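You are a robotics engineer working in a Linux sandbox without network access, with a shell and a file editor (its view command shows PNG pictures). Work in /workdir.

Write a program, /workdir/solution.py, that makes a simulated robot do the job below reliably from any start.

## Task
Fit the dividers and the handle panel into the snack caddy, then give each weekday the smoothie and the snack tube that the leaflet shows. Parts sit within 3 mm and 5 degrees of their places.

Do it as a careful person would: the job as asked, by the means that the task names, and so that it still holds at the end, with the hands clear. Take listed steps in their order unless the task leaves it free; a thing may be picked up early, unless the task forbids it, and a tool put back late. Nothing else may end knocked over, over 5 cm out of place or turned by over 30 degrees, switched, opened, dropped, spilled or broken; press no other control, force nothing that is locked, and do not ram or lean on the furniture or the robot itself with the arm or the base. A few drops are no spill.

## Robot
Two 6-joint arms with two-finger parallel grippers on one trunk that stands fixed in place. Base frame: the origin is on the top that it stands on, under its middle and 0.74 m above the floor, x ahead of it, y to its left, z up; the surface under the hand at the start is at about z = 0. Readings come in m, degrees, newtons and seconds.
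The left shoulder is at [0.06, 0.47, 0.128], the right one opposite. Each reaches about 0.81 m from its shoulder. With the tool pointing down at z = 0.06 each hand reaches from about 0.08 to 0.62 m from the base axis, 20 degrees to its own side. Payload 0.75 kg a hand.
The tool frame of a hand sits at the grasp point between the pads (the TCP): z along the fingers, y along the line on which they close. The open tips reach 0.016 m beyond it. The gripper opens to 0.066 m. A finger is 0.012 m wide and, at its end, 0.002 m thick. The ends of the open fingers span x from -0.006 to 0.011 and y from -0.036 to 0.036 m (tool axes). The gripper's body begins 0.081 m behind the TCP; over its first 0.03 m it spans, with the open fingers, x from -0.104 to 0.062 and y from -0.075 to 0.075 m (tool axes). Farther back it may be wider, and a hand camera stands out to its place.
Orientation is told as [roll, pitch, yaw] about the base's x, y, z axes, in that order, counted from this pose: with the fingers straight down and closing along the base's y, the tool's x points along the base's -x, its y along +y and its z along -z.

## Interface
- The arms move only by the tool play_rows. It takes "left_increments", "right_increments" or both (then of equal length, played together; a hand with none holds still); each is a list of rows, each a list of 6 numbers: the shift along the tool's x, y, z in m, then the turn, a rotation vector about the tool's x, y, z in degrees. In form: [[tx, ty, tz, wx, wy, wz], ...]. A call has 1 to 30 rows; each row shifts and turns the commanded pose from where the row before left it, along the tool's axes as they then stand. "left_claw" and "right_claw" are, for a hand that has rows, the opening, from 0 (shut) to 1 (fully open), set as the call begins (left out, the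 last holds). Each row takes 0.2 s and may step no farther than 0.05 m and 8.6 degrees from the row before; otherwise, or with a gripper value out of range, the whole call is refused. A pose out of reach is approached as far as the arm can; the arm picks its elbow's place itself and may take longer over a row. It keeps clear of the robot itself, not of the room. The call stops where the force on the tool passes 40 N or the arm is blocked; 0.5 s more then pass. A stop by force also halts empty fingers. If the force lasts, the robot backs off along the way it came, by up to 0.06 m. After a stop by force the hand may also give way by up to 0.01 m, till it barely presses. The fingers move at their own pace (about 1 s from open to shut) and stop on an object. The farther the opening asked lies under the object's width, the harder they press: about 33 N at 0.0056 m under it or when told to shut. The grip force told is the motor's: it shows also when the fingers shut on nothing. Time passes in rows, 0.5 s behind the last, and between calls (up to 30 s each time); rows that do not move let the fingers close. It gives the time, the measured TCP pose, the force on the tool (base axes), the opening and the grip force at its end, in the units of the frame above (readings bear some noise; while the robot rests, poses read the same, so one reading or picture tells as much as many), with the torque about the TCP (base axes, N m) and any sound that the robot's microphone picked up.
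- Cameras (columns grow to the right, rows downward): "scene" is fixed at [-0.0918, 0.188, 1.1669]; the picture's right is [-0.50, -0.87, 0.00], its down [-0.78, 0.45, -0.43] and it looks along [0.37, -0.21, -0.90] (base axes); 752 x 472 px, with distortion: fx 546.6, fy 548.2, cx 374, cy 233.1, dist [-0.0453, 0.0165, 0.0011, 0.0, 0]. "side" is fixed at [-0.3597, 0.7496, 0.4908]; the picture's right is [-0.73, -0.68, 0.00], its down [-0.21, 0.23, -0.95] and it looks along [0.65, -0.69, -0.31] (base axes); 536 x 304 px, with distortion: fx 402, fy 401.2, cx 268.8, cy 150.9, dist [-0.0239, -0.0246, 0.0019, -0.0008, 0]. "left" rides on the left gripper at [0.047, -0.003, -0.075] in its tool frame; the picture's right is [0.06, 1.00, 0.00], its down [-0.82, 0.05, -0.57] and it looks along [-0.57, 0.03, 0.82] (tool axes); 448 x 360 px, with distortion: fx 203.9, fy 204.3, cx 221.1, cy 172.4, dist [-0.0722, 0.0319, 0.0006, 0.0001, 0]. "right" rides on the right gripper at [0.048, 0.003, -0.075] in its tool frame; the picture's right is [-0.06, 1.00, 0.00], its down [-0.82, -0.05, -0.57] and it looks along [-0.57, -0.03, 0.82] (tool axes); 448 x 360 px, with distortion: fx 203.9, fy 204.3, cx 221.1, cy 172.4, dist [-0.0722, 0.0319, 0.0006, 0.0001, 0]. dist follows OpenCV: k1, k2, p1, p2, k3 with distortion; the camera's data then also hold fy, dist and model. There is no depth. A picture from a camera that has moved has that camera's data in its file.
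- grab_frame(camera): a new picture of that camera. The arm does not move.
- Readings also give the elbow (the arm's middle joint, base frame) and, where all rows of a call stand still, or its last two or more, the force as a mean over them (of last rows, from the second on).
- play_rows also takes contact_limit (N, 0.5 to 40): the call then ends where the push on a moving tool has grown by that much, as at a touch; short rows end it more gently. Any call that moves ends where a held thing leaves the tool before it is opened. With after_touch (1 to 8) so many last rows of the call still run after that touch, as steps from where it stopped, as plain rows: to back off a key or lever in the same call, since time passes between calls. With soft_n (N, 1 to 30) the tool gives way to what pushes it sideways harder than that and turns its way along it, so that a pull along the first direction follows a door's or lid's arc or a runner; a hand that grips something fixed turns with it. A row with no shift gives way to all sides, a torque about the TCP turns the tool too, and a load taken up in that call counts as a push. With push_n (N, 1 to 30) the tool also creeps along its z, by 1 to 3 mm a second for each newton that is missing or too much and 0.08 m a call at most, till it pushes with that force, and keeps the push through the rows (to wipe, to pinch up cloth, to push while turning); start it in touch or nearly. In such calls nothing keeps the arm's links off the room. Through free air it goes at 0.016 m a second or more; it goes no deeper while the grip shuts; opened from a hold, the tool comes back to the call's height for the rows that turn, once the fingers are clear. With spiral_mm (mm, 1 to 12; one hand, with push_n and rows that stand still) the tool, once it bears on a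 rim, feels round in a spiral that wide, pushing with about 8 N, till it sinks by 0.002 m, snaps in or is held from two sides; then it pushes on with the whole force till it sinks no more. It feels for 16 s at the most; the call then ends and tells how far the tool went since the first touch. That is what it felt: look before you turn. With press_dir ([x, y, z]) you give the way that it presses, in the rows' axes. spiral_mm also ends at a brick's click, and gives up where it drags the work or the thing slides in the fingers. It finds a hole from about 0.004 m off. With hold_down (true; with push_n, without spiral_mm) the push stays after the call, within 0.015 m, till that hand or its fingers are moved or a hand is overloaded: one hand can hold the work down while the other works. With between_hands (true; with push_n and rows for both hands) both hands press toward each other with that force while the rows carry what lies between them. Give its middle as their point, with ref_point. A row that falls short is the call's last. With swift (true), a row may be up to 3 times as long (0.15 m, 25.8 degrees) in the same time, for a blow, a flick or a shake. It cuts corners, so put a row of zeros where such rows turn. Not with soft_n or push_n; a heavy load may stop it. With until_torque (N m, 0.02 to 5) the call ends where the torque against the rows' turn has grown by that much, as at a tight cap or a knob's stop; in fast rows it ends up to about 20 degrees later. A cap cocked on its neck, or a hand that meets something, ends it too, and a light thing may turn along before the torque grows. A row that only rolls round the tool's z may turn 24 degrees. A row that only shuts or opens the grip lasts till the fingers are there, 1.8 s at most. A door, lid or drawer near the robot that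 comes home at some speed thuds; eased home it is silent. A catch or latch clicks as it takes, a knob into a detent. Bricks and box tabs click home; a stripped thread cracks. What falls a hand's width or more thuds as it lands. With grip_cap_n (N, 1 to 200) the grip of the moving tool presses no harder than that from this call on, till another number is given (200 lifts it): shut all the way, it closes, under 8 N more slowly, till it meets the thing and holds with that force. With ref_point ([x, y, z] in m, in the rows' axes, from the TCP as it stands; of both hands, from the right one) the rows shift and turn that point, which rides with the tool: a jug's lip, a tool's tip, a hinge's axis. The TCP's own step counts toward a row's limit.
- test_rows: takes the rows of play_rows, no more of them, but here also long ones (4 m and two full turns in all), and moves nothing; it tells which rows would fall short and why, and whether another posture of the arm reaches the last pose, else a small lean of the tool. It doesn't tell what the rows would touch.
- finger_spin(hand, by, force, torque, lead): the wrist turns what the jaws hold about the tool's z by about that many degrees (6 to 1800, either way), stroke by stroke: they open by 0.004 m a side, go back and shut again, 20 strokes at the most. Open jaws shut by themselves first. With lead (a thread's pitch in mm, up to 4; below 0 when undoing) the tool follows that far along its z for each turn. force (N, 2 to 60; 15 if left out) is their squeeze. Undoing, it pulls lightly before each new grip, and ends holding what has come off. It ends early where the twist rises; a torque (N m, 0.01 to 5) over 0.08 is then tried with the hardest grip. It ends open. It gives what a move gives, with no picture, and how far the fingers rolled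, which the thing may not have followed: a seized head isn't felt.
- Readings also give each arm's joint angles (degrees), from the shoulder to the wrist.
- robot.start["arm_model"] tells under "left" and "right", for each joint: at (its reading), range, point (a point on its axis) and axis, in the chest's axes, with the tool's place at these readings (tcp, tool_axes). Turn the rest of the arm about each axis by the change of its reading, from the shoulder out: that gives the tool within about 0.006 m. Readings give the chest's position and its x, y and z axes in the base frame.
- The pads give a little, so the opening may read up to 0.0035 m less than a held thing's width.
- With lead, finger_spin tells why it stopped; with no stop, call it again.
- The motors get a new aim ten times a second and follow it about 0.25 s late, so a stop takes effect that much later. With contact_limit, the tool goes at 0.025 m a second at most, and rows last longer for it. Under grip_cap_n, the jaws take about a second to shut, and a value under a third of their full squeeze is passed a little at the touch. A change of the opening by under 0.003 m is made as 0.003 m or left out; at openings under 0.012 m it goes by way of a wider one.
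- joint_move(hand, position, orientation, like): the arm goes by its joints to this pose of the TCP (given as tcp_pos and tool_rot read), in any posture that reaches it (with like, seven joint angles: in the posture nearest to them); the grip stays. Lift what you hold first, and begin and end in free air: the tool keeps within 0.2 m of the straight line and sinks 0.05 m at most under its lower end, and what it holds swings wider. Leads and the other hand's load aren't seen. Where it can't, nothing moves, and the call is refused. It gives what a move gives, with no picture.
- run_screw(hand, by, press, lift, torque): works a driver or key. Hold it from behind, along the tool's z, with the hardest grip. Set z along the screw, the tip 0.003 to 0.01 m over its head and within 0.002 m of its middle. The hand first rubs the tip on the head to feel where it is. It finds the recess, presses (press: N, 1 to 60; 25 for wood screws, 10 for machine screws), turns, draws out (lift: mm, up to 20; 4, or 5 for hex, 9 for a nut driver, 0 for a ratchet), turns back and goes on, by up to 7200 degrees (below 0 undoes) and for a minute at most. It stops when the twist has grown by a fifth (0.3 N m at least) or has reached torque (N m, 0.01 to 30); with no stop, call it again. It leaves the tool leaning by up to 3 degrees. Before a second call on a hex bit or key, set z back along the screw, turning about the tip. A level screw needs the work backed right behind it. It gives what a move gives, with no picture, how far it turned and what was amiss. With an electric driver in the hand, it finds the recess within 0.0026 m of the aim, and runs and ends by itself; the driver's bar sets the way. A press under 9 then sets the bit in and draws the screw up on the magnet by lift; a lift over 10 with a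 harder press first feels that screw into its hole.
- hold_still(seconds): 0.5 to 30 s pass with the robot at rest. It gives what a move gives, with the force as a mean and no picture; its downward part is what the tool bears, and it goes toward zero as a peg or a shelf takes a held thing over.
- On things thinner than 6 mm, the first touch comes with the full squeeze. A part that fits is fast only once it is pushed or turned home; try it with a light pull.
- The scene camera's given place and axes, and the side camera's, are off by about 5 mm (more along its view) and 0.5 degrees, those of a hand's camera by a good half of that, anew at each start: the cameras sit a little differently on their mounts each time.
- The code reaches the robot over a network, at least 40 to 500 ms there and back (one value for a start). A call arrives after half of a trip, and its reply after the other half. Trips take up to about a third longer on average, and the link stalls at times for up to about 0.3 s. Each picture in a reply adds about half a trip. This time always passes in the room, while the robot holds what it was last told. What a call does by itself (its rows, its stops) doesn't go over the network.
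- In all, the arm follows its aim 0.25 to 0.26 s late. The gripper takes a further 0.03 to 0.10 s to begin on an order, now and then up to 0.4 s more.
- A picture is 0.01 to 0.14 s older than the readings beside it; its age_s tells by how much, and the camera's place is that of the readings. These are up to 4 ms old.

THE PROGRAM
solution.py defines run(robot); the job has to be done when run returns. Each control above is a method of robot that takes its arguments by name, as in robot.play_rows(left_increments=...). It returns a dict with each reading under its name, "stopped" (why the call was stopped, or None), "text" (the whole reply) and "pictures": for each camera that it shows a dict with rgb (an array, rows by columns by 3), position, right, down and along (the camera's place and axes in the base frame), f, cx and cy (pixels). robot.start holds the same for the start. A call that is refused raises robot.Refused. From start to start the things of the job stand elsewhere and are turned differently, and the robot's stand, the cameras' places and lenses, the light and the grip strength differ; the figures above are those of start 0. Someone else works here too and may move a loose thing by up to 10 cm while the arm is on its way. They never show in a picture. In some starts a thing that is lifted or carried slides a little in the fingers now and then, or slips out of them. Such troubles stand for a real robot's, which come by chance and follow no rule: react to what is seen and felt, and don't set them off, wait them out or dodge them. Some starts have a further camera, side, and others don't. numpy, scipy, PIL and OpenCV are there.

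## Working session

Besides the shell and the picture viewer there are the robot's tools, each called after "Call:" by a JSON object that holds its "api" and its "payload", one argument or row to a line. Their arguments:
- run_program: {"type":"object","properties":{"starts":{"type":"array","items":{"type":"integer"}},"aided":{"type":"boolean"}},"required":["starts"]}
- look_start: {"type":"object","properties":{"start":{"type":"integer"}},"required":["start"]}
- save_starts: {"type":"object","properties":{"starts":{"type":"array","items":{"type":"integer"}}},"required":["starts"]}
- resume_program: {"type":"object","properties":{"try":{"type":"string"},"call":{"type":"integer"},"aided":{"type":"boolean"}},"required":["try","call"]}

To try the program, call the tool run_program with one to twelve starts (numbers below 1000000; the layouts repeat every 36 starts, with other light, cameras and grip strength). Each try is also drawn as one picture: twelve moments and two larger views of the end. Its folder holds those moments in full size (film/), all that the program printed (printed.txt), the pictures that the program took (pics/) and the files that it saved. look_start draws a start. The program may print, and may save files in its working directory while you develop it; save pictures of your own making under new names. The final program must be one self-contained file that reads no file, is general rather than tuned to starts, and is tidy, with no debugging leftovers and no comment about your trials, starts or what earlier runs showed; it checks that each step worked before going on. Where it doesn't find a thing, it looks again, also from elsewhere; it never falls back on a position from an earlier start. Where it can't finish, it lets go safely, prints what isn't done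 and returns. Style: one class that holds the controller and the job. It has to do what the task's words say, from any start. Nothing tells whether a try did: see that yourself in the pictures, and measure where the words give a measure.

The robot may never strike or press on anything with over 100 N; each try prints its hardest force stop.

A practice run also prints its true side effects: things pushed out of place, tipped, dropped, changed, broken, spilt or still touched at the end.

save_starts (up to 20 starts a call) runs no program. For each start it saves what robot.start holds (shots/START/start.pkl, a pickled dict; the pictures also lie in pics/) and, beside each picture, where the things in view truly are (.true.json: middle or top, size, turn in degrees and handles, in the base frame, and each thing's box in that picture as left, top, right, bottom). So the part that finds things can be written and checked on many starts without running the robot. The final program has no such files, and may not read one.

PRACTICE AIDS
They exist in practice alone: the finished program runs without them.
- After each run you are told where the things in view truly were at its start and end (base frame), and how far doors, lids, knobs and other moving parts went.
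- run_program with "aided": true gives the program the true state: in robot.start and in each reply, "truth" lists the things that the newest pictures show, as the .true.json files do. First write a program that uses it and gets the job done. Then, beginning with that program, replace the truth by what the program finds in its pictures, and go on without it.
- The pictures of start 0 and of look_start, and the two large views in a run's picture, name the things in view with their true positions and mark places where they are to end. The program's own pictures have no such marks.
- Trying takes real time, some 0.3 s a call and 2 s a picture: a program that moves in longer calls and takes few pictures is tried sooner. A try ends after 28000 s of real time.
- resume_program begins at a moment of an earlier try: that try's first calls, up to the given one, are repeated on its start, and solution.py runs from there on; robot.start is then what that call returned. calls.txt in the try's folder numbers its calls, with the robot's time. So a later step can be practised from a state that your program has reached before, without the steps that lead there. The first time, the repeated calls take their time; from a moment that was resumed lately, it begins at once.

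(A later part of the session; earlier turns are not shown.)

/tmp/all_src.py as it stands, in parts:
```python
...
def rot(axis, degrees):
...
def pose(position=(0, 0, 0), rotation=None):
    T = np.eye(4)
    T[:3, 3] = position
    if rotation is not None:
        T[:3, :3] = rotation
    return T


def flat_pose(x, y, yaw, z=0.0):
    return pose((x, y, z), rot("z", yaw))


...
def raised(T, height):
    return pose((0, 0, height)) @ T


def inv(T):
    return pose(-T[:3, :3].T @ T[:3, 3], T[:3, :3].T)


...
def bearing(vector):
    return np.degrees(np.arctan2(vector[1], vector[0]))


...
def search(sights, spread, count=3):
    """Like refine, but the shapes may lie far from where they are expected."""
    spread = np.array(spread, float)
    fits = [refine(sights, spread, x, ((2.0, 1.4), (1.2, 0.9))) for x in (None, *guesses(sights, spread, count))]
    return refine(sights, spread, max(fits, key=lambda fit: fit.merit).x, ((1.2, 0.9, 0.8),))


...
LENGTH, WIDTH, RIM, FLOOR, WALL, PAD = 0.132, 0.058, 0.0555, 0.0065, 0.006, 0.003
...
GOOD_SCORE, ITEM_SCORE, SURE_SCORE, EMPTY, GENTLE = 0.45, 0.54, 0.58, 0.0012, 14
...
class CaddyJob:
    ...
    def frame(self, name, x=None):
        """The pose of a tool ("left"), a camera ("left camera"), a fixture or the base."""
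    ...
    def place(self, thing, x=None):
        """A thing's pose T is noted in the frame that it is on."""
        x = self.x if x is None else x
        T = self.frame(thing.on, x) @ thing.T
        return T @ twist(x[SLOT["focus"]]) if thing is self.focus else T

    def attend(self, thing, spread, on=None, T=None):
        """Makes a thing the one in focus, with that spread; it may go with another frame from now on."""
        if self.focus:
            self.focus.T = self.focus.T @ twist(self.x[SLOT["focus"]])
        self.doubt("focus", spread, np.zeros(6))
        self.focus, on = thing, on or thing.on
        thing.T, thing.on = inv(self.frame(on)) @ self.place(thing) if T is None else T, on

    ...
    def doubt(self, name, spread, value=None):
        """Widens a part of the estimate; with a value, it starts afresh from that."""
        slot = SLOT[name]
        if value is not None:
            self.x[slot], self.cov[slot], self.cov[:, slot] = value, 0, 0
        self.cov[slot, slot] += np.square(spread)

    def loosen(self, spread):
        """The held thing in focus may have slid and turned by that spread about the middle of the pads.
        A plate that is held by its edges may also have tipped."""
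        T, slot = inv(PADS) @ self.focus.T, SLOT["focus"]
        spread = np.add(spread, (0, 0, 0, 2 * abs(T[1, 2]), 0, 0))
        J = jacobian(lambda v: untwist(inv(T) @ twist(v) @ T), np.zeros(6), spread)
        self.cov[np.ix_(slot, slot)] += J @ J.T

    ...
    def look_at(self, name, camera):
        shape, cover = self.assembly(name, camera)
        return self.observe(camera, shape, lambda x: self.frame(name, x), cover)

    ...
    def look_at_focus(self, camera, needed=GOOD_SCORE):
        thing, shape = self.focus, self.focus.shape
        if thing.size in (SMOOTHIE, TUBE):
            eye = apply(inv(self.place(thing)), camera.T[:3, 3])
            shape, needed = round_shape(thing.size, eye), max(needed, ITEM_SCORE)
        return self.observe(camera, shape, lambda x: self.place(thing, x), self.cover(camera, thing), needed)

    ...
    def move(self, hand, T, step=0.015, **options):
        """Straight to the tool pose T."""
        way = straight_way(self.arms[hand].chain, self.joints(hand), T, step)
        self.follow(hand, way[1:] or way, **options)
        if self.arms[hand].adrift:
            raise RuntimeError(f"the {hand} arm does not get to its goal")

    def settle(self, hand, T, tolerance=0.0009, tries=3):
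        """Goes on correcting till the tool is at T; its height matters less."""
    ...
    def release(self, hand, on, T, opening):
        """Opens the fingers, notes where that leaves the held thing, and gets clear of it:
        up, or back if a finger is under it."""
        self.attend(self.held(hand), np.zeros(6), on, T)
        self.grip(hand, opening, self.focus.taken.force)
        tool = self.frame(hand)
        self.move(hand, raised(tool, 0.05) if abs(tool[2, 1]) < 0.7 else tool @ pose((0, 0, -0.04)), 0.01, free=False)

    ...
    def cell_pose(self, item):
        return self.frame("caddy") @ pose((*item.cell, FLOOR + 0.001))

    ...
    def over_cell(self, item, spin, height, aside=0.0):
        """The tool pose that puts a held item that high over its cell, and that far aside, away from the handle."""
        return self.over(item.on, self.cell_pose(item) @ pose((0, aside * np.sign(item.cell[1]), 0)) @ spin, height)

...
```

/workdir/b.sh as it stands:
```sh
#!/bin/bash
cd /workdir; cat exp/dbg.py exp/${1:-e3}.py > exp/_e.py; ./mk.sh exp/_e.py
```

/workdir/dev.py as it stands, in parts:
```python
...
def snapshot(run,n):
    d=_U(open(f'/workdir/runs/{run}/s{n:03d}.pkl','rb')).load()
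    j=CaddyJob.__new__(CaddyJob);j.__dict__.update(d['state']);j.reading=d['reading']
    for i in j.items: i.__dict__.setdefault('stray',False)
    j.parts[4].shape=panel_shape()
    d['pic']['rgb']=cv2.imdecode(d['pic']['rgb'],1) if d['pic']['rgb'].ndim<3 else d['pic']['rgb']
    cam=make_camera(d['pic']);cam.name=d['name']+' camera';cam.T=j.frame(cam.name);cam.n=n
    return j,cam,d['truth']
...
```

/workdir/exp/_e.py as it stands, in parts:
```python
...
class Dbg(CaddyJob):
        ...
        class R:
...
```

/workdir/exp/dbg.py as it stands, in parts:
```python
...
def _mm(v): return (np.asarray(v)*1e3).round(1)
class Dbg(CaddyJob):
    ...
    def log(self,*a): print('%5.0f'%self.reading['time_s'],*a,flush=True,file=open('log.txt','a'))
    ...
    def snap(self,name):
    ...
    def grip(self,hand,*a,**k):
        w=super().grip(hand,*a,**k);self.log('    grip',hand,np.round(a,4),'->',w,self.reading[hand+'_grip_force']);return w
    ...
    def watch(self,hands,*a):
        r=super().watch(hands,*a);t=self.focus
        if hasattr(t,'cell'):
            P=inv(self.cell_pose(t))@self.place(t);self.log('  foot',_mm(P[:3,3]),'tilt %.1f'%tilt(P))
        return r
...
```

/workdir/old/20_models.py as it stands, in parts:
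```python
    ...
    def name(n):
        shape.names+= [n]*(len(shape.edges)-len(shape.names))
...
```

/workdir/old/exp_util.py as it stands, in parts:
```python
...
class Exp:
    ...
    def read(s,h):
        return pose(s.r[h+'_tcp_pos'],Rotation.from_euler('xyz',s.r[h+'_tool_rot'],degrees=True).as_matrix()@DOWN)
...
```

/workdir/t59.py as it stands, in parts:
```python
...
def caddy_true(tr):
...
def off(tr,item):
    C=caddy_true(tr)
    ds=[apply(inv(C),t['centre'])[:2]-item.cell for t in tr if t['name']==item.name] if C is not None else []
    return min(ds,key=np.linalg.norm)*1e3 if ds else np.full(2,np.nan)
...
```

```bash
cd /workdir && sed -n 1,140p src/20_models.py; grep -n "def item_grips" -A32 src/*.py; cat t59.py t60.py
```

```text
# ---------------------------------------------------------------- the things of the job
# The caddy's axes: x along it from Monday to Friday, y from the weekday strip to the back, z up from its foot.

LENGTH, WIDTH, RIM, FLOOR, WALL, PAD = 0.132, 0.058, 0.0555, 0.0065, 0.006, 0.003
DEPTH = RIM - FLOOR
GROOVES = (-0.075, -0.025, 0.025, 0.075)
STRIP = (0.019, 0.041)
BOARD_TOP, BAR = 0.009, 0.014
DIVIDER = Record(length=0.0515, height=0.049, thickness=0.004)
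PANEL = Record(length=0.125, height=0.125, thickness=0.006)
RACK_PLACES = [flat_pose(0, y, 0, BOARD_TOP) for y in (-0.09, -0.03, 0.03, 0.09)] + [flat_pose(0.115, 0, 90, BOARD_TOP)]
TABLE, BOARD, RACK = ((-0.4, 0.4), (-0.6, 0.6)), ((-0.11, 0.11), (-0.131, 0.131)), ((-0.07, 0.141), (-0.131, 0.131))
SHEET, PLAN, SHEET_POSE = (-0.21, 0.21, 0, 0.301), (0.0576, 0.193, 0.0343, 0.0935), pose((0, 0, 0.009), rot("x", -30.4))
CELLS = [(x, y) for y in (0.026, -0.026) for x in (0, -0.05, 0.05, -0.1, 0.1)]
SEATS = [flat_pose(x, 0, 90, FLOOR) for x in GROOVES] + [flat_pose(0, 0, 0, FLOOR)]


@lru_cache(None)
def caddy_shape():
    shape = new_shape()
    add_block(shape, (-LENGTH, LENGTH), (-WIDTH, WIDTH), (0, FLOOR))
    top = RIM - 0.0005
    for turn in (0, 90, 180, 270):
        half, depth, grooves, gap = (WIDTH, LENGTH, (0.0,), 0.0034) if turn % 180 else (LENGTH, WIDTH, GROOVES, 0.0025)
        face, end = depth - WALL - PAD, half - WALL - PAD
        side = new_shape()
        add_block(side, (-half, half), (depth - WALL, depth), (0, top))
        add_edge(side, (-half, depth, top), (half, depth, top), weight=0.7)
        add_edge(side, (-half, depth, 0), (half, depth, 0), weight=0.5)
        add_edge(side, (half, depth, 0), (half, depth, top), weight=0.7)
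        add_edge(side, (end, face, FLOOR), (end, face, top), weight=0.3)
        marks = [-end] + [g + s * gap for g in grooves for s in (-1, 1)] + [end]
        for a, b in zip(marks[::2], marks[1::2]):
            add_block(side, (a, b), (face, depth - WALL), (0, top))
            add_edge(side, (a + 0.001, face, top), (b - 0.001, face, top), darker=(0, -1, 0))
            add_edge(side, (a, face, FLOOR), (b, face, FLOOR), weight=0.3)
        for g in grooves:
            for s in (-1, 1):
                add_edge(side, (g + s * gap, face, FLOOR), (g + s * gap, face, top), darker=(-s, 0, 0), weight=1.5)
        add_shape(shape, side, flat_pose(0, 0, turn))
    for z, inward in zip(STRIP, (1, -1)):
        add_edge(shape, (-0.125, -WIDTH - 0.0003, z), (0.125, -WIDTH - 0.0003, z), darker=(0, 0, inward), weight=0.5)
    return shape


def plate_shape(half_outlines, thickness, half_solids):
    """A plate in the x-z plane, mirrored about x = 0; the figures are millimetres."""
    shape = new_shape()
    faces = (-thickness / 2, thickness / 2)
    for half in half_outlines:
        outline = np.array(half + [(-x, z) for x, z in half[::-1]]) / 1000
        for (x0, z0), (x1, z1) in zip(outline, np.roll(outline, -1, 0)):
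            add_edge(shape, (x0, faces[0], z0), (x0, faces[1], z0))
            for y in faces:
                add_edge(shape, (x0, y, z0), (x1, y, z1))
    for corners in half_solids:
        for side in (-1, 1):
            add_solid(shape, [(side * x / 1000, y, z / 1000) for x, z in corners for y in faces])
    return shape


@lru_cache(None)
def divider_shape():
    return plate_shape([[(49.5, 0), (51.5, 2), (51.5, 49), (5.5, 49), (3.7, 47), (3.7, 24.5)]], DIVIDER.thickness,
                       [[(3.7, 0), (49.5, 0), (51.5, 2), (51.5, 49), (5.5, 49), (3.7, 47)],
                        [(-5, 0), (5, 0), (5, 24.5), (-5, 24.5)]])


@lru_cache(None)
def panel_shape():
    notches = [corner for x in (25, 75) for corner in ((x - 2.6, 0), (x - 2.6, 25), (x + 2.6, 25), (x + 2.6, 0))]
    outline = notches + [(123, 0), (125, 2), (125, 47), (123, 49), (62, 49), (50, 115), (40, 125)]
    feet = [[(a, 0), (b, 0), (b, 26), (a, 26)] for a, b in ((-22.4, 22.4), (27.6, 72.4))]
    shape = plate_shape([outline, [(29, 89), (36, 96), (36, 104), (29, 111)]], PANEL.thickness, feet + [
        [(77.6, 0), (123, 0), (125, 2), (125, 47), (123, 49), (77.6, 49)], [(-1, 25), (80, 25), (80, 49), (-1, 49)],
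        [(-1, 48), (62, 48), (54.7, 89), (-1, 89)], [(36, 88), (54.7, 88), (50, 115), (36, 115)],
        [(-1, 111), (50.7, 111), (50, 115), (40, 125), (-1, 125)]])
    face = list(product(np.arange(-5, 6) * 0.01, (-PANEL.thickness / 2, PANEL.thickness / 2), np.arange(5, 9) * 0.01))
    shape.points = np.vstack([edge_points(shape), face])
    return shape


@lru_cache(None)
def slab_shape(xs, ys, top, weight=1.0):
    """A board or the table, known by the edges of its top."""
    shape = new_shape()
    corners = [(xs[0], ys[0], top), (xs[1], ys[0], top), (xs[1], ys[1], top), (xs[0], ys[1], top)]
    for a, b in zip(corners, corners[1:] + corners[:1]):
        add_edge(shape, a, b, weight=weight)
    return shape


@lru_cache(None)
def rack_shape():
    """The board with the rails between which the dividers and the panel stand."""
    shape = add_shape(new_shape(), slab_shape(*RACK, BOARD_TOP, 0.3), np.eye(4))
    for index, place in enumerate(RACK_PLACES):
        length, gap, height = (0.036, 0.0025, 0.011) if index < 4 else (0.072, 0.0035, 0.018)
        rails = new_shape()
        for side in (-1, 1):
            add_block(rails, (-length, length), (side * gap, side * (gap + 0.006)), (0, height), margin=0.0005)
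        add_shape(shape, rails, place)
    return shape


@lru_cache(None)
def leaflet_shape():
    sheet = new_shape()
    for (x0, x1, z0, z1), inward, weight in ((SHEET, -1, 1), (PLAN, 1, 2)):
        corners = np.array([(x0, 0, z0), (x1, 0, z0), (x1, 0, z1), (x0, 0, z1)])
        for a, b in zip(corners, np.roll(corners, -1, 0)):
            add_edge(sheet, a, b, inward * (corners.mean(0) - (a + b) / 2), weight)
    add_block(sheet, SHEET[:2], (0.001, 0.004), SHEET[2:])
    return add_shape(new_shape(), sheet, SHEET_POSE)


def plan_points(x, y):
    """Where the leaflet's picture from above shows the point (x, y) of the caddy."""
    scale = (PLAN[1] - PLAN[0]) / (2 * LENGTH)
    return apply(SHEET_POSE, np.stack([np.mean(PLAN[:2]) + scale * x, 0 * x, np.mean(PLAN[2:]) + scale * y], -1))


# ---------------------------------------------------------------- the robot
# Sections of a finger: z, its two x, and its two y counted from the pad.

FULL_OPENING, TIP, FOOT, MAST, PADS = 0.066, 0.016, 0.1, 0.045, pose((0.0025, 0, 0.007))
FINGER = ((TIP, -0.003, 0.009, 0.0, 0.0015), (-0.025, -0.018, 0.021, 0.004, 0.024),
          (-0.04, -0.026, 0.029, 0.005, 0.026), (-0.065, -0.022, 0.025, 0.006, 0.026))
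GRIPPER_BLOCKS = (((-0.03, 0.03), (-0.075, 0.075), (-0.09, -0.063)), ((-0.112, -0.03), (-0.03, 0.03), (-0.125, -0.081)),
                  ((-0.04, 0.04), (-0.04, 0.04), (-0.23, -0.09)), ((0.03, 0.062), (-0.012, 0.012), (-0.087, -0.064)))
RAIL = ((-0.03, 0.0085), (-0.075, 0.075), (-0.09, -0.0725))
GRIPPER_CORNERS = np.array([(x, y, z) for xs, ys, zs in GRIPPER_BLOCKS for x in xs for y in ys for z in zs])


@lru_cache(None)
def gripper_shape(millimetres, body=True, margin=0.0):
    """The fingers at an opening, with the gripper's whole body or with only their rail."""
    shape, gap = new_shape(), millimetres / 2000
src/25_items.py:23:def item_grips(size, angle, cramped):
src/25_items.py-24-    """Ways to hold an item that is tilted by that angle: the lean against its axis, the spin about it, the width held
src/25_items.py-25-    and the unspun tool pose. Where a lying item is cramped, the fingers may be set aside, so as to roll it clear."""
src/25_items.py-26-    grips, lying = [], abs(angle - 90) < 1
src/25_items.py-27-    leans = [lean for lean in TOP_LEANS + BODY_LEANS if -55 < lean - angle < (45 if lying else 55)]
src/25_items.py-28-    offsets = (0, -0.005, 0.005) if lying and cramped else (0,)
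src/25_items.py-29-    for lean in sorted({sign * lean for lean in leans for sign in (-1, 1)}):
src/25_items.py-30-        height, width = size.top if abs(lean) in TOP_LEANS else size.body
src/25_items.py-31-        T = tool_pose((0, 0, np.interp(abs(lean), (70, 130, 138), (height, 0.025, 0.012))), 0, lean) @ inv(PADS)
src/25_items.py-32-        spins = 180 * (lean < 0) + np.array([0, -15, 15]) if lying else range(0, 360, 15)
src/25_items.py-33-        grips += [Record(lean=lean, spin=flat_pose(0, 0, spin) @ pose((0, offset, 0)), offset=offset, width=width, T=T,
src/25_items.py-34-                         key=(lean, spin, offset)) for spin in spins for offset in offsets]
src/25_items.py-35-    return grips
src/25_items.py-36-
src/25_items.py-37-
src/25_items.py-38-def core_points(size):
src/25_items.py-39-    return np.outer(np.linspace(0, 1, 5), (0, 0, size.height))
src/25_items.py-40-
src/25_items.py-41-
src/25_items.py-42-def round_shape(size, eye=None):
src/25_items.py-43-    """An item with its outline as seen from the eye; without an eye, with edges all over it."""
src/25_items.py-44-    shape = new_shape()
src/25_items.py-45-    for bands in (size.bands[:-1], size.bands[-1:]):
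src/25_items.py-46-        add_solid(shape, np.vstack([ring(band[k + 1], band[k], 12) for band in bands for k in (0, 2)]))
src/25_items.py-47-    for z, radius in size.rings + (size.bands[-1][2:4],):
src/25_items.py-48-        corners = ring(1.006 * radius, z, 24)
src/25_items.py-49-        for a, b in zip(corners, np.roll(corners, -1, 0)):
src/25_items.py-50-            add_edge(shape, a, b, weight=1.0 if z > 0.01 else 0.5)
src/25_items.py-51-    for z0, r0, z1, r1, _ in size.bands:
src/25_items.py-52-        if eye is None:
src/25_items.py-53-            angles = np.arange(0, 360, 22.5)
src/25_items.py-54-        else:
src/25_items.py-55-            grazing = (r0 + (r1 - r0) / (z1 - z0) * (eye[2] - z0)) / max(np.hypot(eye[0], eye[1]), 1e-6)
# item offsets: right after release (truth, seen) and at the end (truth)
exec(open("dev.py").read())
import re
def caddy_true(tr):
    cad=[t for t in tr if 'caddy' in t['name']]
    if not cad: return None
    cad=cad[0];c=np.array(cad['centre'][:2]);yaw=cad['yaw'];C=inv(flat_pose(*c,yaw))
    A=[(1/.3,0,0),(0,1/.3,0),(0,0,1/.3)];b=[0,0,0]
    for t in tr:
        p=apply(C,t['centre'])*1e3
        if t['name']=='divider' and abs(p[1])<3:
            g=min(GROOVES,key=lambda g:abs(g*1e3-p[0]))*1e3
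            A+=[(1/.4,0,0),(0,1/.45,np.radians(g)/.45),(0,0,1/.45)];b+=[(p[0]-g)/.4,p[1]/.45,wrap(t['yaw']-yaw,90)/.45]
        if t['name']=='handle panel' and abs(p[1])<3: A+=[(0,1/.38,0),(0,0,1/.32)];b+=[p[1]/.38,wrap(t['yaw']-yaw,90)/.32]
    v=np.linalg.lstsq(np.array(A),np.array(b),rcond=None)[0]
    return flat_pose(*(c+v[:2]/1e3),yaw+v[2])
def off(tr,item):
    C=caddy_true(tr)
    ds=[apply(inv(C),t['centre'])[:2]-item.cell for t in tr if t['name']==item.name] if C is not None else []
    return min(ds,key=np.linalg.norm)*1e3 if ds else np.full(2,np.nan)
if __name__=='__main__':
  rows=[]
  for r in sorted(glob.glob('runs/%s_*'%sys.argv[1])):
    run=r[5:];L=open(r+'/log.txt').read()
    if ' OK ' not in L: continue
    last=max(int(f[-7:-4]) for f in glob.glob(r+'/s???.pkl'));end=snapshot(run,last)[2]
    L=L[L.index('STEP fill'):]
    for n in re.findall(r'obs (\d+) [^\n]*\n *\d+   confirmed',L):
        j,cam,tr=snapshot(run,int(n));it=j.focus
        j.doubt('caddy',(0.001,0.001,0.5));j.look_at('caddy',cam)
        j.attend(it,(0.004,0.004,0.0002,0.1,0.1,0.01),T=pose((*it.cell,FLOOR-0.0006)));f=j.look_at_focus(cam,0.5)
        seen=j.x[SLOT['focus']][:2]*1e3;sd=np.sqrt(np.diag(j.cov))[SLOT['focus']][:2]*1e3
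        tool=inv(j.frame('caddy'))@j.frame(cam.name.split()[0])
        rows.append(dict(run=run,n=int(n),name=it.name,cell=it.cell,lean=it.hold.grip.lean,yaw=bearing(tool[:,1])-90,after=off(tr,it),end=off(end,it),seen=seen,sd=sd,ok=bool(f)))
  pickle.dump(rows,open('/tmp/offs.pkl','wb'))
import pickle,numpy as np
np.set_printoptions(precision=1,suppress=True)
R=pickle.load(open('/tmp/offs.pkl','rb'))
for kind in ('smoothie','tube'):
    r=[x for x in R if kind in x['name']];g=lambda k:np.array([x[k] for x in r])
    a,e,s=g('after'),g('end'),g('seen');y=np.radians(g('yaw'))
    T=lambda v:np.c_[v[:,0]*np.cos(y)+v[:,1]*np.sin(y),-v[:,0]*np.sin(y)+v[:,1]*np.cos(y)]
    n=np.linalg.norm(e,axis=1)
    print(kind,len(r),'>3:',(n>3).sum(),'>2.5:',(n>2.5).sum(),'end mean',e.mean(0),'sd',e.std(0),'| after (tool axes) mean',np.nanmean(T(a),0),'sd',np.nanstd(T(a),0),'| end-after sd',np.nanstd(e-a,0),'| seen-after (tool)',np.nanmean(T(s-a),0),np.nanstd(T(s-a),0),'claimed',g('sd').mean(0))
for x in R:
    if np.linalg.norm(x['end'])>2.6 or np.linalg.norm(x['seen'])>2.6: print(x['run'],x['n'],x['name'][:3],np.array(x['cell'])*1e3,'lean',x['lean'],'yaw %.0f'%((x['yaw']+180)%360-180),'seen',x['seen'],'after',x['after'],'end',x['end'])
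```

```bash
cd /workdir && ls; ls runs | tail -30; cat lg.sh
```

```text
__pycache__
b.sh
core.py
dev.py
ed.py
exp
lg.sh
lint.py
mk.sh
mont.py
old
ov1.py
pics
rackviews.pkl
runs
shots
solution.py
src
st.py
start0
t1.py
t10.py
t11.py
t12.py
t13.py
t14.py
t15.py
t16.py
t17.py
t18.py
t19.py
t2.py
t20.py
t21.py
t22.py
t23.py
t24.py
t25.py
t26.py
t27.py
t28.py
t29.py
t3.py
t30.py
t31.py
t32.py
t33.py
t34.py
t35.py
t36.py
t37.py
t38.py
t39.py
t4.py
t40.py
t41.py
t42.py
t43.py
t44.py
t45.py
t46.py
t47.py
t48.py
t49.py
t5.py
t50.py
t51.py
t52.py
t53.py
t54.py
t55.py
t56.py
t57.py
t58.py
t59.py
t6.py
t60.py
t7.py
t8.py
t9.py
v
024_start69
025_start61
025_start64
025_start66
025_start67
025_start69
026_start100
026_start102
026_start103
026_start105
026_start72
026_start73
026_start74
026_start97
027_start102
027_start75
027_start76
027_start77
027_start78
027_start79
027_start80
027_start81
028_start82
028_start83
028_start84
028_start85
028_start86
028_start87
028_start88
028_start89
#!/bin/bash
# lg.sh run from to [all]
awk -v a=$2 -v b=$3 '$1>=a && $1<=b' /workdir/runs/$1/log.txt | if [ -z "$4" ]; then grep -v -E '^ *[0-9]+     (obs [0-9]+ [a-z ]+ e[0-9]+  |go|grip)'; else cat; fi | sed -E 's/ +/ /g; s/\[ /[/g; s/ \]/]/g' | cut -c1-150
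```

```bash
cd /workdir && cp -r src old/src_ctx10a && ./ed.py <<'E'
@@ 70
<<<<
            self.release(hold.hand, "caddy", pose((*item.cell, FLOOR)), hold.opening)
====
            self.centre_item(item, hold)
>>>>
<<<<
                self.move(hand, self.over_cell(item, spin, 0.008), 0.008, free=False)
                self.move(hand, self.over_cell(item, spin, 0.0), 0.004, free=False)
                return True
            self.move(hand, raised(over, 0.008), free=False)
            self.loosen((0.002, 0.0001, 0.004, 0.1, 4, 0.1))
        return False
====
                self.move(hand, self.over_cell(item, spin, 0.008), 0.008, free=False)
                return True
            self.move(hand, raised(over, 0.008), free=False)
            self.loosen((0.002, 0.0001, 0.004, 0.1, 4, 0.1))
        return False

    def off_middle(self, item):
        """How far an item's foot is from the middle of its cell: aside, and above."""
        way = (self.place(item) - self.cell_pose(item))[:3, 3]
        return np.linalg.norm(way[:2]), way[2]

    def centre_item(self, item, hold):
        """Stands the held item in the middle of its cell; if it comes to rest beside that, the fingers shut again."""
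        hand, middle = hold.hand, pose((*item.cell, FLOOR - 0.0005)) @ hold.grip.spin
        for attempt in range(3):
            if attempt:
                self.grasp(hand, hold.grip.T, hold.grip.width, GENTLE, 0.006)
            for _ in range(6):
                self.watch([hand], 0.5)
                aside, above = self.off_middle(item)
                if aside < 0.001 and above < 0.003:
                    break
                self.settle(hand, self.over_cell(item, hold.grip.spin, 0.0015), 0.0005, 2)
            self.attend(item, (0.003, 0.003, 0.0002, 0.1, 0.1, 0.01), "caddy", middle)
            self.grip(hand, hold.opening, GENTLE)
            camera = self.snap(hand)
            self.doubt("caddy", (0.001, 0.001, 0.5))
            if not (self.look_at("caddy", camera) and self.look_at_focus(camera)) or self.off_middle(item)[0] < 0.0018:
                break
        self.attend(item, np.zeros(6))
        self.move(hand, raised(self.frame(hand), 0.05), 0.01, free=False)
>>>>
@@ 50
<<<<
    def grasp(self, hand, grip, width, force=200):
====
    def grasp(self, hand, grip, width, force=200, lift=0.03):
>>>>
<<<<
        self.move(hand, raised(self.frame(hand), 0.03), 0.008, free=False)

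    def over(
====
        self.move(hand, raised(self.frame(hand), lift), 0.008, free=False)

    def over(
>>>>
@@ exp/dbg.py
<<<<
    def confirm(self,*a):
====
    def off_middle(self,item):
        r=super().off_middle(item)
        if item.on=='caddy':
            self.log('  rest',self.n,_mm((inv(self.cell_pose(item))@self.place(item))[:2,3]))
            if r[0]>=0.0018: print('%.0f regrip %.1f'%(self.reading['time_s'],r[0]*1e3))
        return r
    def confirm(self,*a):
>>>>
@@ exp/e3.py
<<<<
    cad=[t for t in tr if 'caddy' in t['name']][0];C=inv(flat_pose(*cad['centre'][:2],cad['yaw']));bad=[];worst=0
====
    C=inv(caddy_true(tr));bad=[];worst=0
>>>>
<<<<
(0.003 if t['name'] in('divider','handle panel') else 0.008) or t['tilt']>5: bad.append('%s %d/%d'
====
0.003 or t['tilt']>5: bad.append('%s %.1f/%d'
>>>>
E
python3 - <<'E'
s=open('/workdir/t59.py').read();a=s.index('def caddy_true');b=s.index('def off(')
e=open('/workdir/exp/e3.py').read()
open('/workdir/exp/e3.py','w').write('\n'+s[a:b]+e.lstrip('\n'))
E
head -20 exp/e3.py; head -5 exp/e6.py exp/e7.py exp/e8.py | cut -c1-150; sed -n 1,22p src/25_items.py; ./b.sh
```

```text
patched 4

def caddy_true(tr):
    cad=[t for t in tr if 'caddy' in t['name']]
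    if not cad: return None
    cad=cad[0];c=np.array(cad['centre'][:2]);yaw=cad['yaw'];C=inv(flat_pose(*c,yaw))
    A=[(1/.3,0,0),(0,1/.3,0),(0,0,1/.3)];b=[0,0,0]
    for t in tr:
        p=apply(C,t['centre'])*1e3
        if t['name']=='divider' and abs(p[1])<3:
            g=min(GROOVES,key=lambda g:abs(g*1e3-p[0]))*1e3
            A+=[(1/.4,0,0),(0,1/.45,np.radians(g)/.45),(0,0,1/.45)];b+=[(p[0]-g)/.4,p[1]/.45,wrap(t['yaw']-yaw,90)/.45]
        if t['name']=='handle panel' and abs(p[1])<3: A+=[(0,1/.38,0),(0,0,1/.32)];b+=[p[1]/.38,wrap(t['yaw']-yaw,90)/.32]
    v=np.linalg.lstsq(np.array(A),np.array(b),rcond=None)[0]
    return flat_pose(*(c+v[:2]/1e3),yaw+v[2])
def verdict(tr):
    C=inv(caddy_true(tr));bad=[];worst=0
    want={n:[] for n in KINDS}
    for x,a,b in zip((-.1,-.05,0,.05,.1),('strawberry','mango','blueberry','strawberry','mango'),('raisin','pistachio','apricot','cashew','almond')):
        want[a+' smoothie'].append((x,.026,.0565));want[b+' tube'].append((x,-.026,.0475))
    want['divider']=[(x,0,.031) for x in GROOVES];want['handle panel']=[(0,0,.069)];n=0
==> exp/e6.py <==

def verdict(tr):
    cad=[t for t in tr if 'caddy' in t['name']][0];C=inv(flat_pose(*cad['centre'][:2],cad['yaw']));bad=[];worst=0
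    want={n:[] for n in KINDS}
    for x,a,b in zip((-.1,-.05,0,.05,.1),('strawberry','mango','blueberry','strawberry','mango'),('raisin','pistachio','apricot','cashew','almond')):

==> exp/e7.py <==

class Drop(Dbg):
    drops=0;armed=False;most=2
    def seat_plate(self,part,hand,seat):
        self.armed=part.size is PANEL and self.drops<self.most

==> exp/e8.py <==

def verdict(tr):
    cad=[t for t in tr if 'caddy' in t['name']][0];C=inv(flat_pose(*cad['centre'][:2],cad['yaw']));bad=[];worst=0
    want={n:[] for n in KINDS}
    for x,a,b in zip((-.1,-.05,0,.05,.1),('strawberry','mango','blueberry','strawberry','mango'),('raisin','pistachio','apricot','cashew','almond')):


# ---------------------------------------------------------------- smoothies and tubes
# An item's axes: z from the middle of its foot to its cap. Each band has z and radius at both ends, and is white or
# not. An item is gripped by its top or by its body: the height of the pads' middle, and the width there.

SMOOTHIE = Record(height=0.1, radius=0.0196, top=(0.096, 0.0276), body=(0.058, 0.0392),
                  rings=((0.003, 0.02), (0.071, 0.02), (0.0873, 0.0138)),
                  bands=((0.003, 0.02, 0.021, 0.02, True), (0.021, 0.02, 0.071, 0.02, False),
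                         (0.071, 0.02, 0.0873, 0.0136, True), (0.0873, 0.0138, 0.0998, 0.0139, False)))
TUBE = Record(height=0.082, radius=0.0182, top=(0.0785, 0.0368), body=(0.054, 0.036), rings=((0.0015, 0.0186),),
              bands=((0.0015, 0.0186, 0.012, 0.0186, True), (0.012, 0.0186, 0.072, 0.0186, False),
                     (0.072, 0.0184, 0.0818, 0.0184, False)))
TOP_LEANS, BODY_LEANS = (0, 10, 20, 30), (42, 52, 70, 90, 110, 130, 138)


def new_item(kind, cell):
    size = SMOOTHIE if "smoothie" in kind else TUBE
    return Record(name=kind, size=size, shape=round_shape(size), cell=cell, on=None, T=np.eye(4),
                  missed=[], failed=[], moved=False, stray=False)


2391 solution.py
```

Call:
{"api": "run_program", "payload": {
  "starts": [90,91,92,93],
  "aided": true
}}

```text
start 90: the program ran to its end; ended at 924 s after 570 calls; force stops 0; side effects: none; picture: runs/029_start90/film.png
truly, at the start (base frame, m): snack caddy middle [0.234, 0.017, 0.028], turned 169.0 degrees; divider middle [0.293, 0.342, 0.034], turned 0.0 degrees; divider middle [0.293, 0.282, 0.034], turned 0.0 degrees; divider middle [0.293, 0.222, 0.034], turned 0.0 degrees; divider middle [0.293, 0.162, 0.034], turned 0.0 degrees; handle panel middle [0.408, 0.252, 0.072], turned -90.0 degrees; strawberry smoothie middle [0.426, -0.176, 0.05], turned 131.0 degrees; mango smoothie middle [0.229, -0.168, 0.05], turned 20.0 degrees; blueberry smoothie middle [0.345, -0.336, 0.059], turned 93.0 degrees; strawberry smoothie middle [0.343, -0.55, 0.02], turned 0.0 degrees; mango smoothie middle [0.408, -0.381, 0.059], turned -69.0 degrees; raisin tube middle [0.258, -0.315, 0.05], turned -76.0 degrees; pistachio tube middle [0.254, -0.435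, 0.05], turned 95.0 degrees; apricot tube middle [0.178, -0.286, 0.018], turned 74.0 degrees; cashew tube middle [0.325, -0.397, 0.05], turned -27.0 degrees; almond tube middle [0.258, -0.249, 0.05], turned -108.0 degrees
truly, at the end (base frame, m): snack caddy middle [0.235, 0.017, 0.028], turned 169.0 degrees; divider middle [0.162, 0.032, 0.031], turned -101.0 degrees; divider middle [0.211, 0.022, 0.031], turned -101.0 degrees; divider middle [0.26, 0.012, 0.031], turned -101.0 degrees; divider middle [0.309, 0.003, 0.031], turned -101.0 degrees; handle panel middle [0.236, 0.017, 0.069], turned -11.0 degrees; strawberry smoothie middle [0.328, -0.027, 0.056], turned 120.0 degrees; mango smoothie middle [0.132, 0.012, 0.056], turned 39.0 degrees; blueberry smoothie middle [0.231, -0.008, 0.056], turned 141.0 degrees; strawberry smoothie middle [0.181, 0.0, 0.056], turned -128.0 degrees; mango smoothie middle [0.281, -0.017, 0.056], turned -4.0 degrees; raisin tube middle [0.338, 0.024, 0.047], turned -102.0 degrees; pistachio tube middle [0.289, 0.035, 0.047], turned 130.0 degrees; apricot tube middle [0.241, 0.043, 0.047], turned 94.0 degrees; cashew tube middle [0.191, 0.052, 0.047], turned 66.0 degrees; almond tube middle [0.142, 0.062, 0.047], turned -29.0 degrees
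516 regrip 2.3
802 regrip 2.0
OK worst 2.6

start 91: the program ran to its end; ended at 920 s after 540 calls; force stops 0; side effects: none; picture: runs/029_start91/film.png
truly, at the start (base frame, m): snack caddy middle [0.275, -0.042, 0.028], turned -79.0 degrees; divider middle [0.293, 0.342, 0.034], turned 0.0 degrees; divider middle [0.293, 0.282, 0.034], turned 0.0 degrees; divider middle [0.293, 0.222, 0.034], turned 0.0 degrees; divider middle [0.293, 0.162, 0.034], turned 0.0 degrees; handle panel middle [0.408, 0.252, 0.072], turned -90.0 degrees; strawberry smoothie middle [0.408, -0.315, 0.059], turned -105.0 degrees; mango smoothie middle [0.321, -0.246, 0.059], turned -110.0 degrees; blueberry smoothie middle [0.507, -0.29, 0.02], turned -92.0 degrees; strawberry smoothie middle [0.336, -0.464, 0.059], turned -61.0 degrees; mango smoothie middle [0.265, -0.418, 0.059], turned 100.0 degrees; raisin tube middle [0.129, -0.263, 0.041], turned 84.0 degrees; pistachio tube middle [0.333, -0.381, 0.05], turned -84.0 degrees; apricot tube middle [0.225, -0.333, 0.05], turned 40.0 degrees; cashew tube middle [0.333, -0.315, 0.05], turned -100.0 degrees; almond tube middle [0.421, -0.169, 0.041], turned -137.0 degrees
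truly, at the end (base frame, m): snack caddy middle [0.256, -0.019, 0.028], turned -98.0 degrees; divider middle [0.246, -0.093, 0.031], turned -7.0 degrees; divider middle [0.253, -0.044, 0.031], turned -7.0 degrees; divider middle [0.259, 0.005, 0.031], turned -7.0 degrees; divider middle [0.266, 0.056, 0.031], turned 173.0 degrees; handle panel middle [0.256, -0.02, 0.069], turned 82.0 degrees; strawberry smoothie middle [0.294, 0.077, 0.056], turned -68.0 degrees; mango smoothie middle [0.269, -0.122, 0.056], turned -103.0 degrees; blueberry smoothie middle [0.282, -0.021, 0.056], turned 49.0 degrees; strawberry smoothie middle [0.276, -0.071, 0.056], turned -83.0 degrees; mango smoothie middle [0.288, 0.026, 0.056], turned 57.0 degrees; raisin tube middle [0.243, 0.083, 0.047], turned 176.0 degrees; pistachio tube middle [0.237, 0.034, 0.047], turned 41.0 degrees; apricot tube middle [0.229, -0.016, 0.047], turned -145.0 degrees; cashew tube middle [0.224, -0.065, 0.047], turned -95.0 degrees; almond tube middle [0.218, -0.115, 0.047], turned -146.0 degrees
385 regrip 2.7
OK worst 1.5

start 92: the program ran to its end; ended at 905 s after 515 calls; force stops 0; side effects: none; picture: runs/029_start92/film.png
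truly, at the start (base frame, m): snack caddy middle [0.304, -0.06, 0.028], turned 160.0 degrees; divider middle [0.293, 0.342, 0.034], turned 0.0 degrees; divider middle [0.293, 0.282, 0.034], turned 0.0 degrees; divider middle [0.293, 0.222, 0.034], turned 0.0 degrees; divider middle [0.293, 0.162, 0.034], turned 0.0 degrees; handle panel middle [0.408, 0.252, 0.072], turned -90.0 degrees; strawberry smoothie middle [0.408, -0.315, 0.059], turned -104.0 degrees; mango smoothie middle [0.332, -0.25, 0.059], turned -95.0 degrees; blueberry smoothie middle [0.437, -0.234, 0.059], turned 80.0 degrees; strawberry smoothie middle [0.524, -0.453, 0.019], turned 94.0 degrees; mango smoothie middle [0.434, -0.387, 0.059], turned -124.0 degrees; raisin tube middle [0.245, -0.345, 0.05], turned 16.0 degrees; pistachio tube middle [0.319, -0.413, 0.05], turned -123.0 degrees; apricot tube middle [0.147, -0.254, 0.041], turned -174.0 degrees; cashew tube middle [0.333, -0.316, 0.05], turned -99.0 degrees; almond tube middle [0.257, -0.251, 0.05], turned -107.0 degrees
truly, at the end (base frame, m): snack caddy middle [0.297, -0.043, 0.028], turned 170.0 degrees; divider middle [0.223, -0.031, 0.031], turned -100.0 degrees; divider middle [0.272, -0.039, 0.031], turned -100.0 degrees; divider middle [0.322, -0.048, 0.031], turned -100.0 degrees; divider middle [0.37, -0.056, 0.031], turned -100.0 degrees; handle panel middle [0.297, -0.044, 0.069], turned 170.0 degrees; strawberry smoothie middle [0.391, -0.085, 0.056], turned -84.0 degrees; mango smoothie middle [0.194, -0.051, 0.056], turned -77.0 degrees; blueberry smoothie middle [0.292, -0.07, 0.056], turned 130.0 degrees; strawberry smoothie middle [0.242, -0.06, 0.056], turned -81.0 degrees; mango smoothie middle [0.342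, -0.077, 0.056], turned -59.0 degrees; raisin tube middle [0.399, -0.035, 0.047], turned -39.0 degrees; pistachio tube middle [0.351, -0.026, 0.047], turned -102.0 degrees; apricot tube middle [0.301, -0.018, 0.047], turned 161.0 degrees; cashew tube middle [0.252, -0.01, 0.047], turned -49.0 degrees; almond tube middle [0.202, -0.001, 0.047], turned -27.0 degrees
570 regrip 2.1
OK worst 2.0

start 93: the program ran to its end; ended at 969 s after 631 calls; force stops 0; side effects: none; picture: runs/029_start93/film.png
truly, at the start (base frame, m): snack caddy middle [0.348, -0.049, 0.028], turned -58.0 degrees; divider middle [0.293, 0.342, 0.034], turned 0.0 degrees; divider middle [0.293, 0.282, 0.034], turned 0.0 degrees; divider middle [0.293, 0.222, 0.034], turned 0.0 degrees; divider middle [0.293, 0.162, 0.034], turned 0.0 degrees; handle panel middle [0.408, 0.252, 0.072], turned -90.0 degrees; strawberry smoothie middle [0.408, -0.315, 0.059], turned -105.0 degrees; mango smoothie middle [0.333, -0.249, 0.059], turned -96.0 degrees; blueberry smoothie middle [0.432, -0.247, 0.059], turned 128.0 degrees; strawberry smoothie middle [0.255, -0.471, 0.059], turned 12.0 degrees; mango smoothie middle [0.442, -0.416, 0.059], turned 152.0 degrees; raisin tube middle [0.135, -0.313, 0.041], turned 106.0 degrees; pistachio tube middle [0.381, -0.403, 0.05], turned -106.0 degrees; apricot tube middle [0.237, -0.39, 0.05], turned 141.0 degrees; cashew tube middle [0.333, -0.315, 0.05], turned -100.0 degrees; almond tube middle [0.236, -0.241, 0.05], turned 85.0 degrees
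truly, at the end (base frame, m): snack caddy middle [0.355, -0.028, 0.028], turned -48.0 degrees; divider middle [0.306, 0.028, 0.031], turned -139.0 degrees; divider middle [0.339, -0.01, 0.031], turned -139.0 degrees; divider middle [0.373, -0.047, 0.031], turned -138.0 degrees; divider middle [0.406, -0.084, 0.031], turned -138.0 degrees; handle panel middle [0.355, -0.028, 0.069], turned 132.0 degrees; strawberry smoothie middle [0.408, -0.048, 0.056], turned -124.0 degrees; mango smoothie middle [0.442, -0.086, 0.056], turned -100.0 degrees; blueberry smoothie middle [0.374, -0.011, 0.056], turned 125.0 degrees; strawberry smoothie middle [0.308, 0.063, 0.056], turned 53.0 degrees; mango smoothie middle [0.34, 0.025, 0.056], turned -141.0 degrees; raisin tube middle [0.27, 0.028, 0.047], turned 178.0 degrees; pistachio tube middle [0.302, -0.009, 0.047], turned -109.0 degrees; apricot tube middle [0.335, -0.045, 0.047], turned 106.0 degrees; cashew tube middle [0.37, -0.083, 0.047], turned -60.0 degrees; almond tube middle [0.404, -0.119, 0.047], turned -99.0 degrees
424 regrip 3.2
536 regrip 1.8
635 regrip 2.4
649 regrip 2.0
761 regrip 2.1
OK worst 2.6
```

```bash
cd /workdir && cat > t61.py <<'E'
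# centring: per item, rounds, last foot estimate, rest estimate, truth at rest, truth at end (all in tool axes: x away from the camera)
exec(open("t59.py").read().split("if __name__")[0])
rows=[]
for r in sorted(glob.glob('runs/%s_*'%sys.argv[1])):
    run=r[5:];L=open(r+'/log.txt').read()
    if 'STEP fill' not in L: continue
    last=max(int(f[-7:-4]) for f in glob.glob(r+'/s???.pkl'));end=snapshot(run,last)[2];feet=[]
    for l in L[L.index('STEP fill'):].split('\n'):
        nums=lambda: np.array(re.search(r'\[(.*)\]',l).group(1).split(),float)
        if ' foot ' in l and nums()[2]<14: feet.append(nums())
        if ' rest ' in l:
            n=int(l.split()[2]);j,cam,tr=snapshot(run,n);it=j.focus
            tool=inv(j.frame('caddy'))@j.frame(cam.name.split()[0]);R=rot('z',90-bearing(tool[:,1]))[:2,:2]
            rows.append(dict(run=run,n=n,name=it.name,lean=it.hold.grip.lean,k=len(feet),foot=R@feet[-1][:2],z=feet[-1][2],rest=R@nums(),true=R@off(tr,it),end=R@off(end,it)));feet=[]
np.set_printoptions(precision=1,suppress=True)
for x in rows:
    if len(sys.argv)>2 or max(np.linalg.norm(x[k]) for k in('rest','true','end'))>1.8: print(x['run'][4:],x['n'],x['name'][:3],x['lean'],'k',x['k'],'foot',x['foot'],x['z'],'rest',x['rest'],'true',x['true'],'end',x['end'])
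np.set_printoptions(precision=2)
for kind in('smoothie','tube'):
    g=lambda k:np.array([x[k] for x in rows if kind in x['name']]);ok=np.linalg.norm(g('rest'),axis=1)<1.8
    f=lambda v:'%s±%s'%(np.nanmean(v,0),np.nanstd(v,0))
    print(kind,len(ok),'regrips',(~ok).sum(),'rounds',np.bincount(g('k')),'rest-true',f(g('rest')-g('true')),'foot-true',f(g('foot')-g('true')),'end-true',f((g('end')-g('true'))[ok]),'end',f(g('end')[ok]))
E
python3 t61.py 029; ./lg.sh 029_start93 405 440 all
```

```text
start90 99 man 10 k 3 foot [ 0.2 -0.7] 1.5 rest [-0.2 -0.8] true [ 1.7 -1.9] end [ 1.7 -1.9]
start90 134 pis 10 k 4 foot [0.  0.9] 1.3 rest [-2.1  1. ] true [-1.   0.1] end [1.9 1.3]
start90 138 pis 10 k 3 foot [-0.1 -0. ] 2.8 rest [0.4 1.5] true [1.9 1.3] end [1.9 1.3]
start90 189 str 20 k 3 foot [0.4 0.5] 1.8 rest [-1.4  1.4] true [0.  0.6] end [-0.8 -0.5]
start91 87 man 10 k 2 foot [-0.3  0.9] 1.4 rest [1.6 2.1] true [2.4 2.1] end [-0.8 -1. ]
start92 88 blu 10 k 3 foot [-0.8 -0.4] 1.8 rest [-1.4 -0.3] true [-1.6  0.4] end [-1.9  0.3]
start92 129 apr 10 k 2 foot [-0.7  0.7] 2.8 rest [-2.   0.4] true [-1.   0.2] end [ 1.2 -0.4]
start93 99 man 10 k 3 foot [0.3 0.9] 0.6 rest [-3.1  0.6] true [-3.4  0.6] end [-2.3  1. ]
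start93 105 man 10 k 5 foot [0.2 0.1] -0.8 rest [-1.8  0.3] true [-2.3  1. ] end [-2.3  1. ]
start93 127 str 20 k 4 foot [-0.6 -0.8] -0.1 rest [-1.2 -1.4] true [-1.7 -1.4] end [-1.1 -0.7]
start93 152 apr 20 k 3 foot [-0.2  0.2] 1.1 rest [-2.4  0. ] true [-1.5  0.1] end [-0.9  0.8]
start93 157 apr 20 k 4 foot [-0.1 -0.1] -0.1 rest [-2.  -0.3] true [-1.5  0.1] end [-0.9  0.8]
start93 185 cas 10 k 3 foot [-0.6  0.2] 0.5 rest [-2.1  0.1] true [-1.8 -0. ] end [-0.5 -0.7]
smoothie 23 regrips 5 rounds [0 0 8 8 3 4] rest-true [-0.43  0.07]±[0.83 0.42] foot-true [ 0.18 -0.11]±[1.38 0.61] end-true [-0.   -0.06]±[0.2  0.16] end [ 0.04 -0.06]±[0.9 0.9]
tube 25 regrips 5 rounds [ 0  0 10  7  3  2  2  0  1] rest-true [-0.13  0.15]±[0.82 0.52] foot-true [0.38 0.18]±[0.8 0.7] end-true [0. 0.]±[0. 0.] end [-0.11 -0.11]±[0.86 0.87]
 405 go right 25 [338. 18. 248.] miss [-0.3 0.9 2.8] [0. -0.5 -0.4] F [-2.0, -2.3, -1.9] o27.3
 405 obs 92 right e324 0.70/173 [-2.3 2.8 0.3] [0.1 0.1 0.3]
 405 obs 92 right e104 0.74/88 [1.5 0.7 0.1] [0.4 -0.9 0.]
 405 foot [-1.1 8.4 143.1] tilt 9.2
 407 go right 5 [345. 30. 168.] miss [1.7 -1.8 -0.1] [0.2 -0.1 0.3] F [-3.2, -4.4, -2.2] o27.3
 407 obs 93 right e324 0.76/392 [-0.1 0.4 1.3] [0. 0.2 0.1]
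 407 obs 93 right e104 0.82/93 [-0.2 0.2 0.2] [0.1 0.1 0.]
 407 foot [2.4 6.1 58.7] tilt 0.2
 409 go right 1 [341. 26. 164.] miss [1.3 -1.3 -4.5] [-0.2 0.4 0.2] F [7.3, 12.6, 1.7] o27.3
 410 go right 1 [341. 26. 164.] miss [-0.1 -1.4 -1.8] [-0.2 0.5 0.1] F [3.7, 5.5, -1.1] o27.3
 411 go right 1 [341. 26. 164.] miss [0.1 0.4 1.] [0. -0.1 0.1] F [-1.0, -2.4, -4.4] o27.3
 411 obs 94 right e324 0.75/412 [-0. -0.5 0.6] [-0.1 0.1 0.]
 411 obs 94 right e104 0.80/90 [-0. 0.1 0.1] [0. 0. 0.]
 411 foot [-0.5 0.8 56.4] tilt 0.2
 414 go right 6 [341. 26. 143.] miss [0.9 1.8 -1.7] [0.1 -0.1 -0.2] F [6.8, 13.1, 2.0] o27.3
 414 obs 95 right e324 0.76/472 [0.2 -0.5 0.1] [0. 0. 0.1]
 414 obs 95 right e104 0.83/87 [-0.1 -0.1 -0.3] [-0. 0.1 0.]
 414 foot [-0.7 2.2 33.1] tilt 0.2
 416 go right 4 [341. 25. 116.] miss [0. 0.8 -1.5] [0.1 0.2 -0.] F [5.6, 11.5, -0.2] o27.3
 416 obs 96 right e324 0.73/511 [-0.1 -0.4 0.6] [0.1 -0.1 -0.1]
 416 obs 96 right e104 0.77/40 [-0.1 -0. 0.1] [-0. -0. 0.]
 416 foot [-0.1 0.6 6.2] tilt 0.2
 418 go right 1 [340. 25. 110.] miss [0.3 0.9 -0.2] [0.1 0.1 -0.1] F [6.6, 11.8, 0.8] o27.3
 419 go right 1 [340. 25. 110.] miss [-0.1 0.3 -2.] [-0. -0.1 -0.1] F [7.0, 11.3, -1.0] o27.3
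 419 obs 97 right e324 0.68/454 [-0.3 0.2 -0.2] [0.2 -0. -0.1]
 419 obs 97 right e104 0.84/28 [3.5 0. -3.] [0. 0.1 -0.]
 419 foot [-2. 3.1 -3.2] tilt 0.2
 421 go right 1 [338. 22. 113.] miss [0.6 0.7 -1.] [0. 0.2 0.1] F [6.5, 11.4, -0.2] o27.3
 422 go right 1 [338. 22. 113.] miss [-0.6 0.6 -0.2] [-0.2 -0.1 -0.1] F [6.1, 11.3, 0.3] o27.3
 422 obs 98 right e324 0.69/479 [-0.2 0.5 0.3] [0.2 0.1 0.2]
 422 obs 98 right e104 0.83/28 [-0. -0. -0.3] [-0. 0.1 -0.]
 422 foot [-0.9 -0.2 0.6] tilt 0.3
 424 grip right [0.03 14.] -> 0.0321 0.1
 424 obs 99 right e324 0.69/478 [0.1 -0.3 -0.1] [-0. -0. -0.1]
 424 obs 99 right e104 0.83/34 [-3.2 0.6 -0.3] [-0. 0. 0.]
 424 rest 99 [1. -3.]
 426 grip right [0 14] -> 0.027 12.9
 427 go right 1 [338. 21. 121.] miss [-0.2 -0.4 -1.] [-0. 0.1 -0.] F [0.3, 0.0, -3.9] o27.0
 427 obs 100 right e324 0.71/521 [0.4 -0.5 0.4] [-0.1 -0.2 -0.2]
 427 obs 100 right e104 0.84/29 [-1.5 -0.2 -1.8] [-0. 2.2 -0.]
 427 foot [2.7 -3.4 1.5] tilt 2.1
 429 go right 1 [338. 22. 120.] miss [-1.3 1.5 -0.5] [-0. -0. -0.] F [5.9, 11.5, 0.7] o27.0
 430 go right 1 [338. 22. 120.] miss [0.1 0.4 -0.8] [-0. -0.1 -0.] F [5.4, 11.7, 0.6] o27.0
 430 obs 101 right e324 0.70/479 [-0.2 0.7 0.4] [0.2 -0.1 0.]
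 430 obs 101 right e104 0.84/27 [2.1 0. -1.3] [0. -0.5 -0.]
 430 foot [-1.2 1.7 -1.] tilt 0.5
 432 go right 1 [337. 21. 121.] miss [1. -0.7 0.8] [0.1 -0.1 -0.] F [-3.2, -6.9, -3.0] o27.0
 433 go right 1 [337. 21. 121.] miss [1.2 -0.1 0.6] [0.1 -0.2 -0.] F [-2.4, -4.3, -0.7] o27.0
 433 obs 102 right e324 0.71/482 [0.3 -0.1 0.1] [0. -0.1 -0.]
 433 obs 102 right e104 0.82/31 [-1.1 -0.1 0.5] [-0. 0.4 0.]
 433 foot [1.2 0.5 2.5] tilt 0.1
 435 go right 1 [336. 22. 121.] miss [-0.1 -2. -0.] [0.1 0. -0.] F [7.1, 10.4, -0.5] o27.0
 436 go right 1 [336. 22. 121.] miss [-1. -0.8 -0.1] [0. -0.2 -0.] F [-1.3, -3.6, -0.8] o27.0
 436 obs 103 right e324 0.71/493 [-0.3 0.6 -0.2] [0.2 0.1 0.]
 436 obs 103 right e104 0.78/24 [0.2 0.1 -0.1] [0.1 -0. 0.]
 436 foot [0. -1.3 1.3] tilt 0.0
 438 go right 1 [336. 21. 121.] miss [-1.3 -0.8 -1.1] [-0.1 0.1 -0.] F [-4.3, -9.0, -2.3] o27.0
 439 go right 1 [336. 21. 121.] miss [-0.6 -1. -1.4] [-0. 0.3 -0.] F [-4.3, -8.9, -3.8] o27.0
 439 obs 104 right e324 0.71/488 [-0.1 -0.1 -0.] [0. 0. -0.]
 439 obs 104 right e104 0.80/24 [1.8 -0. -0.9] [-0. -0.5 -0.]
 439 foot [-0.2 0.1 -0.8] tilt 0.1
```

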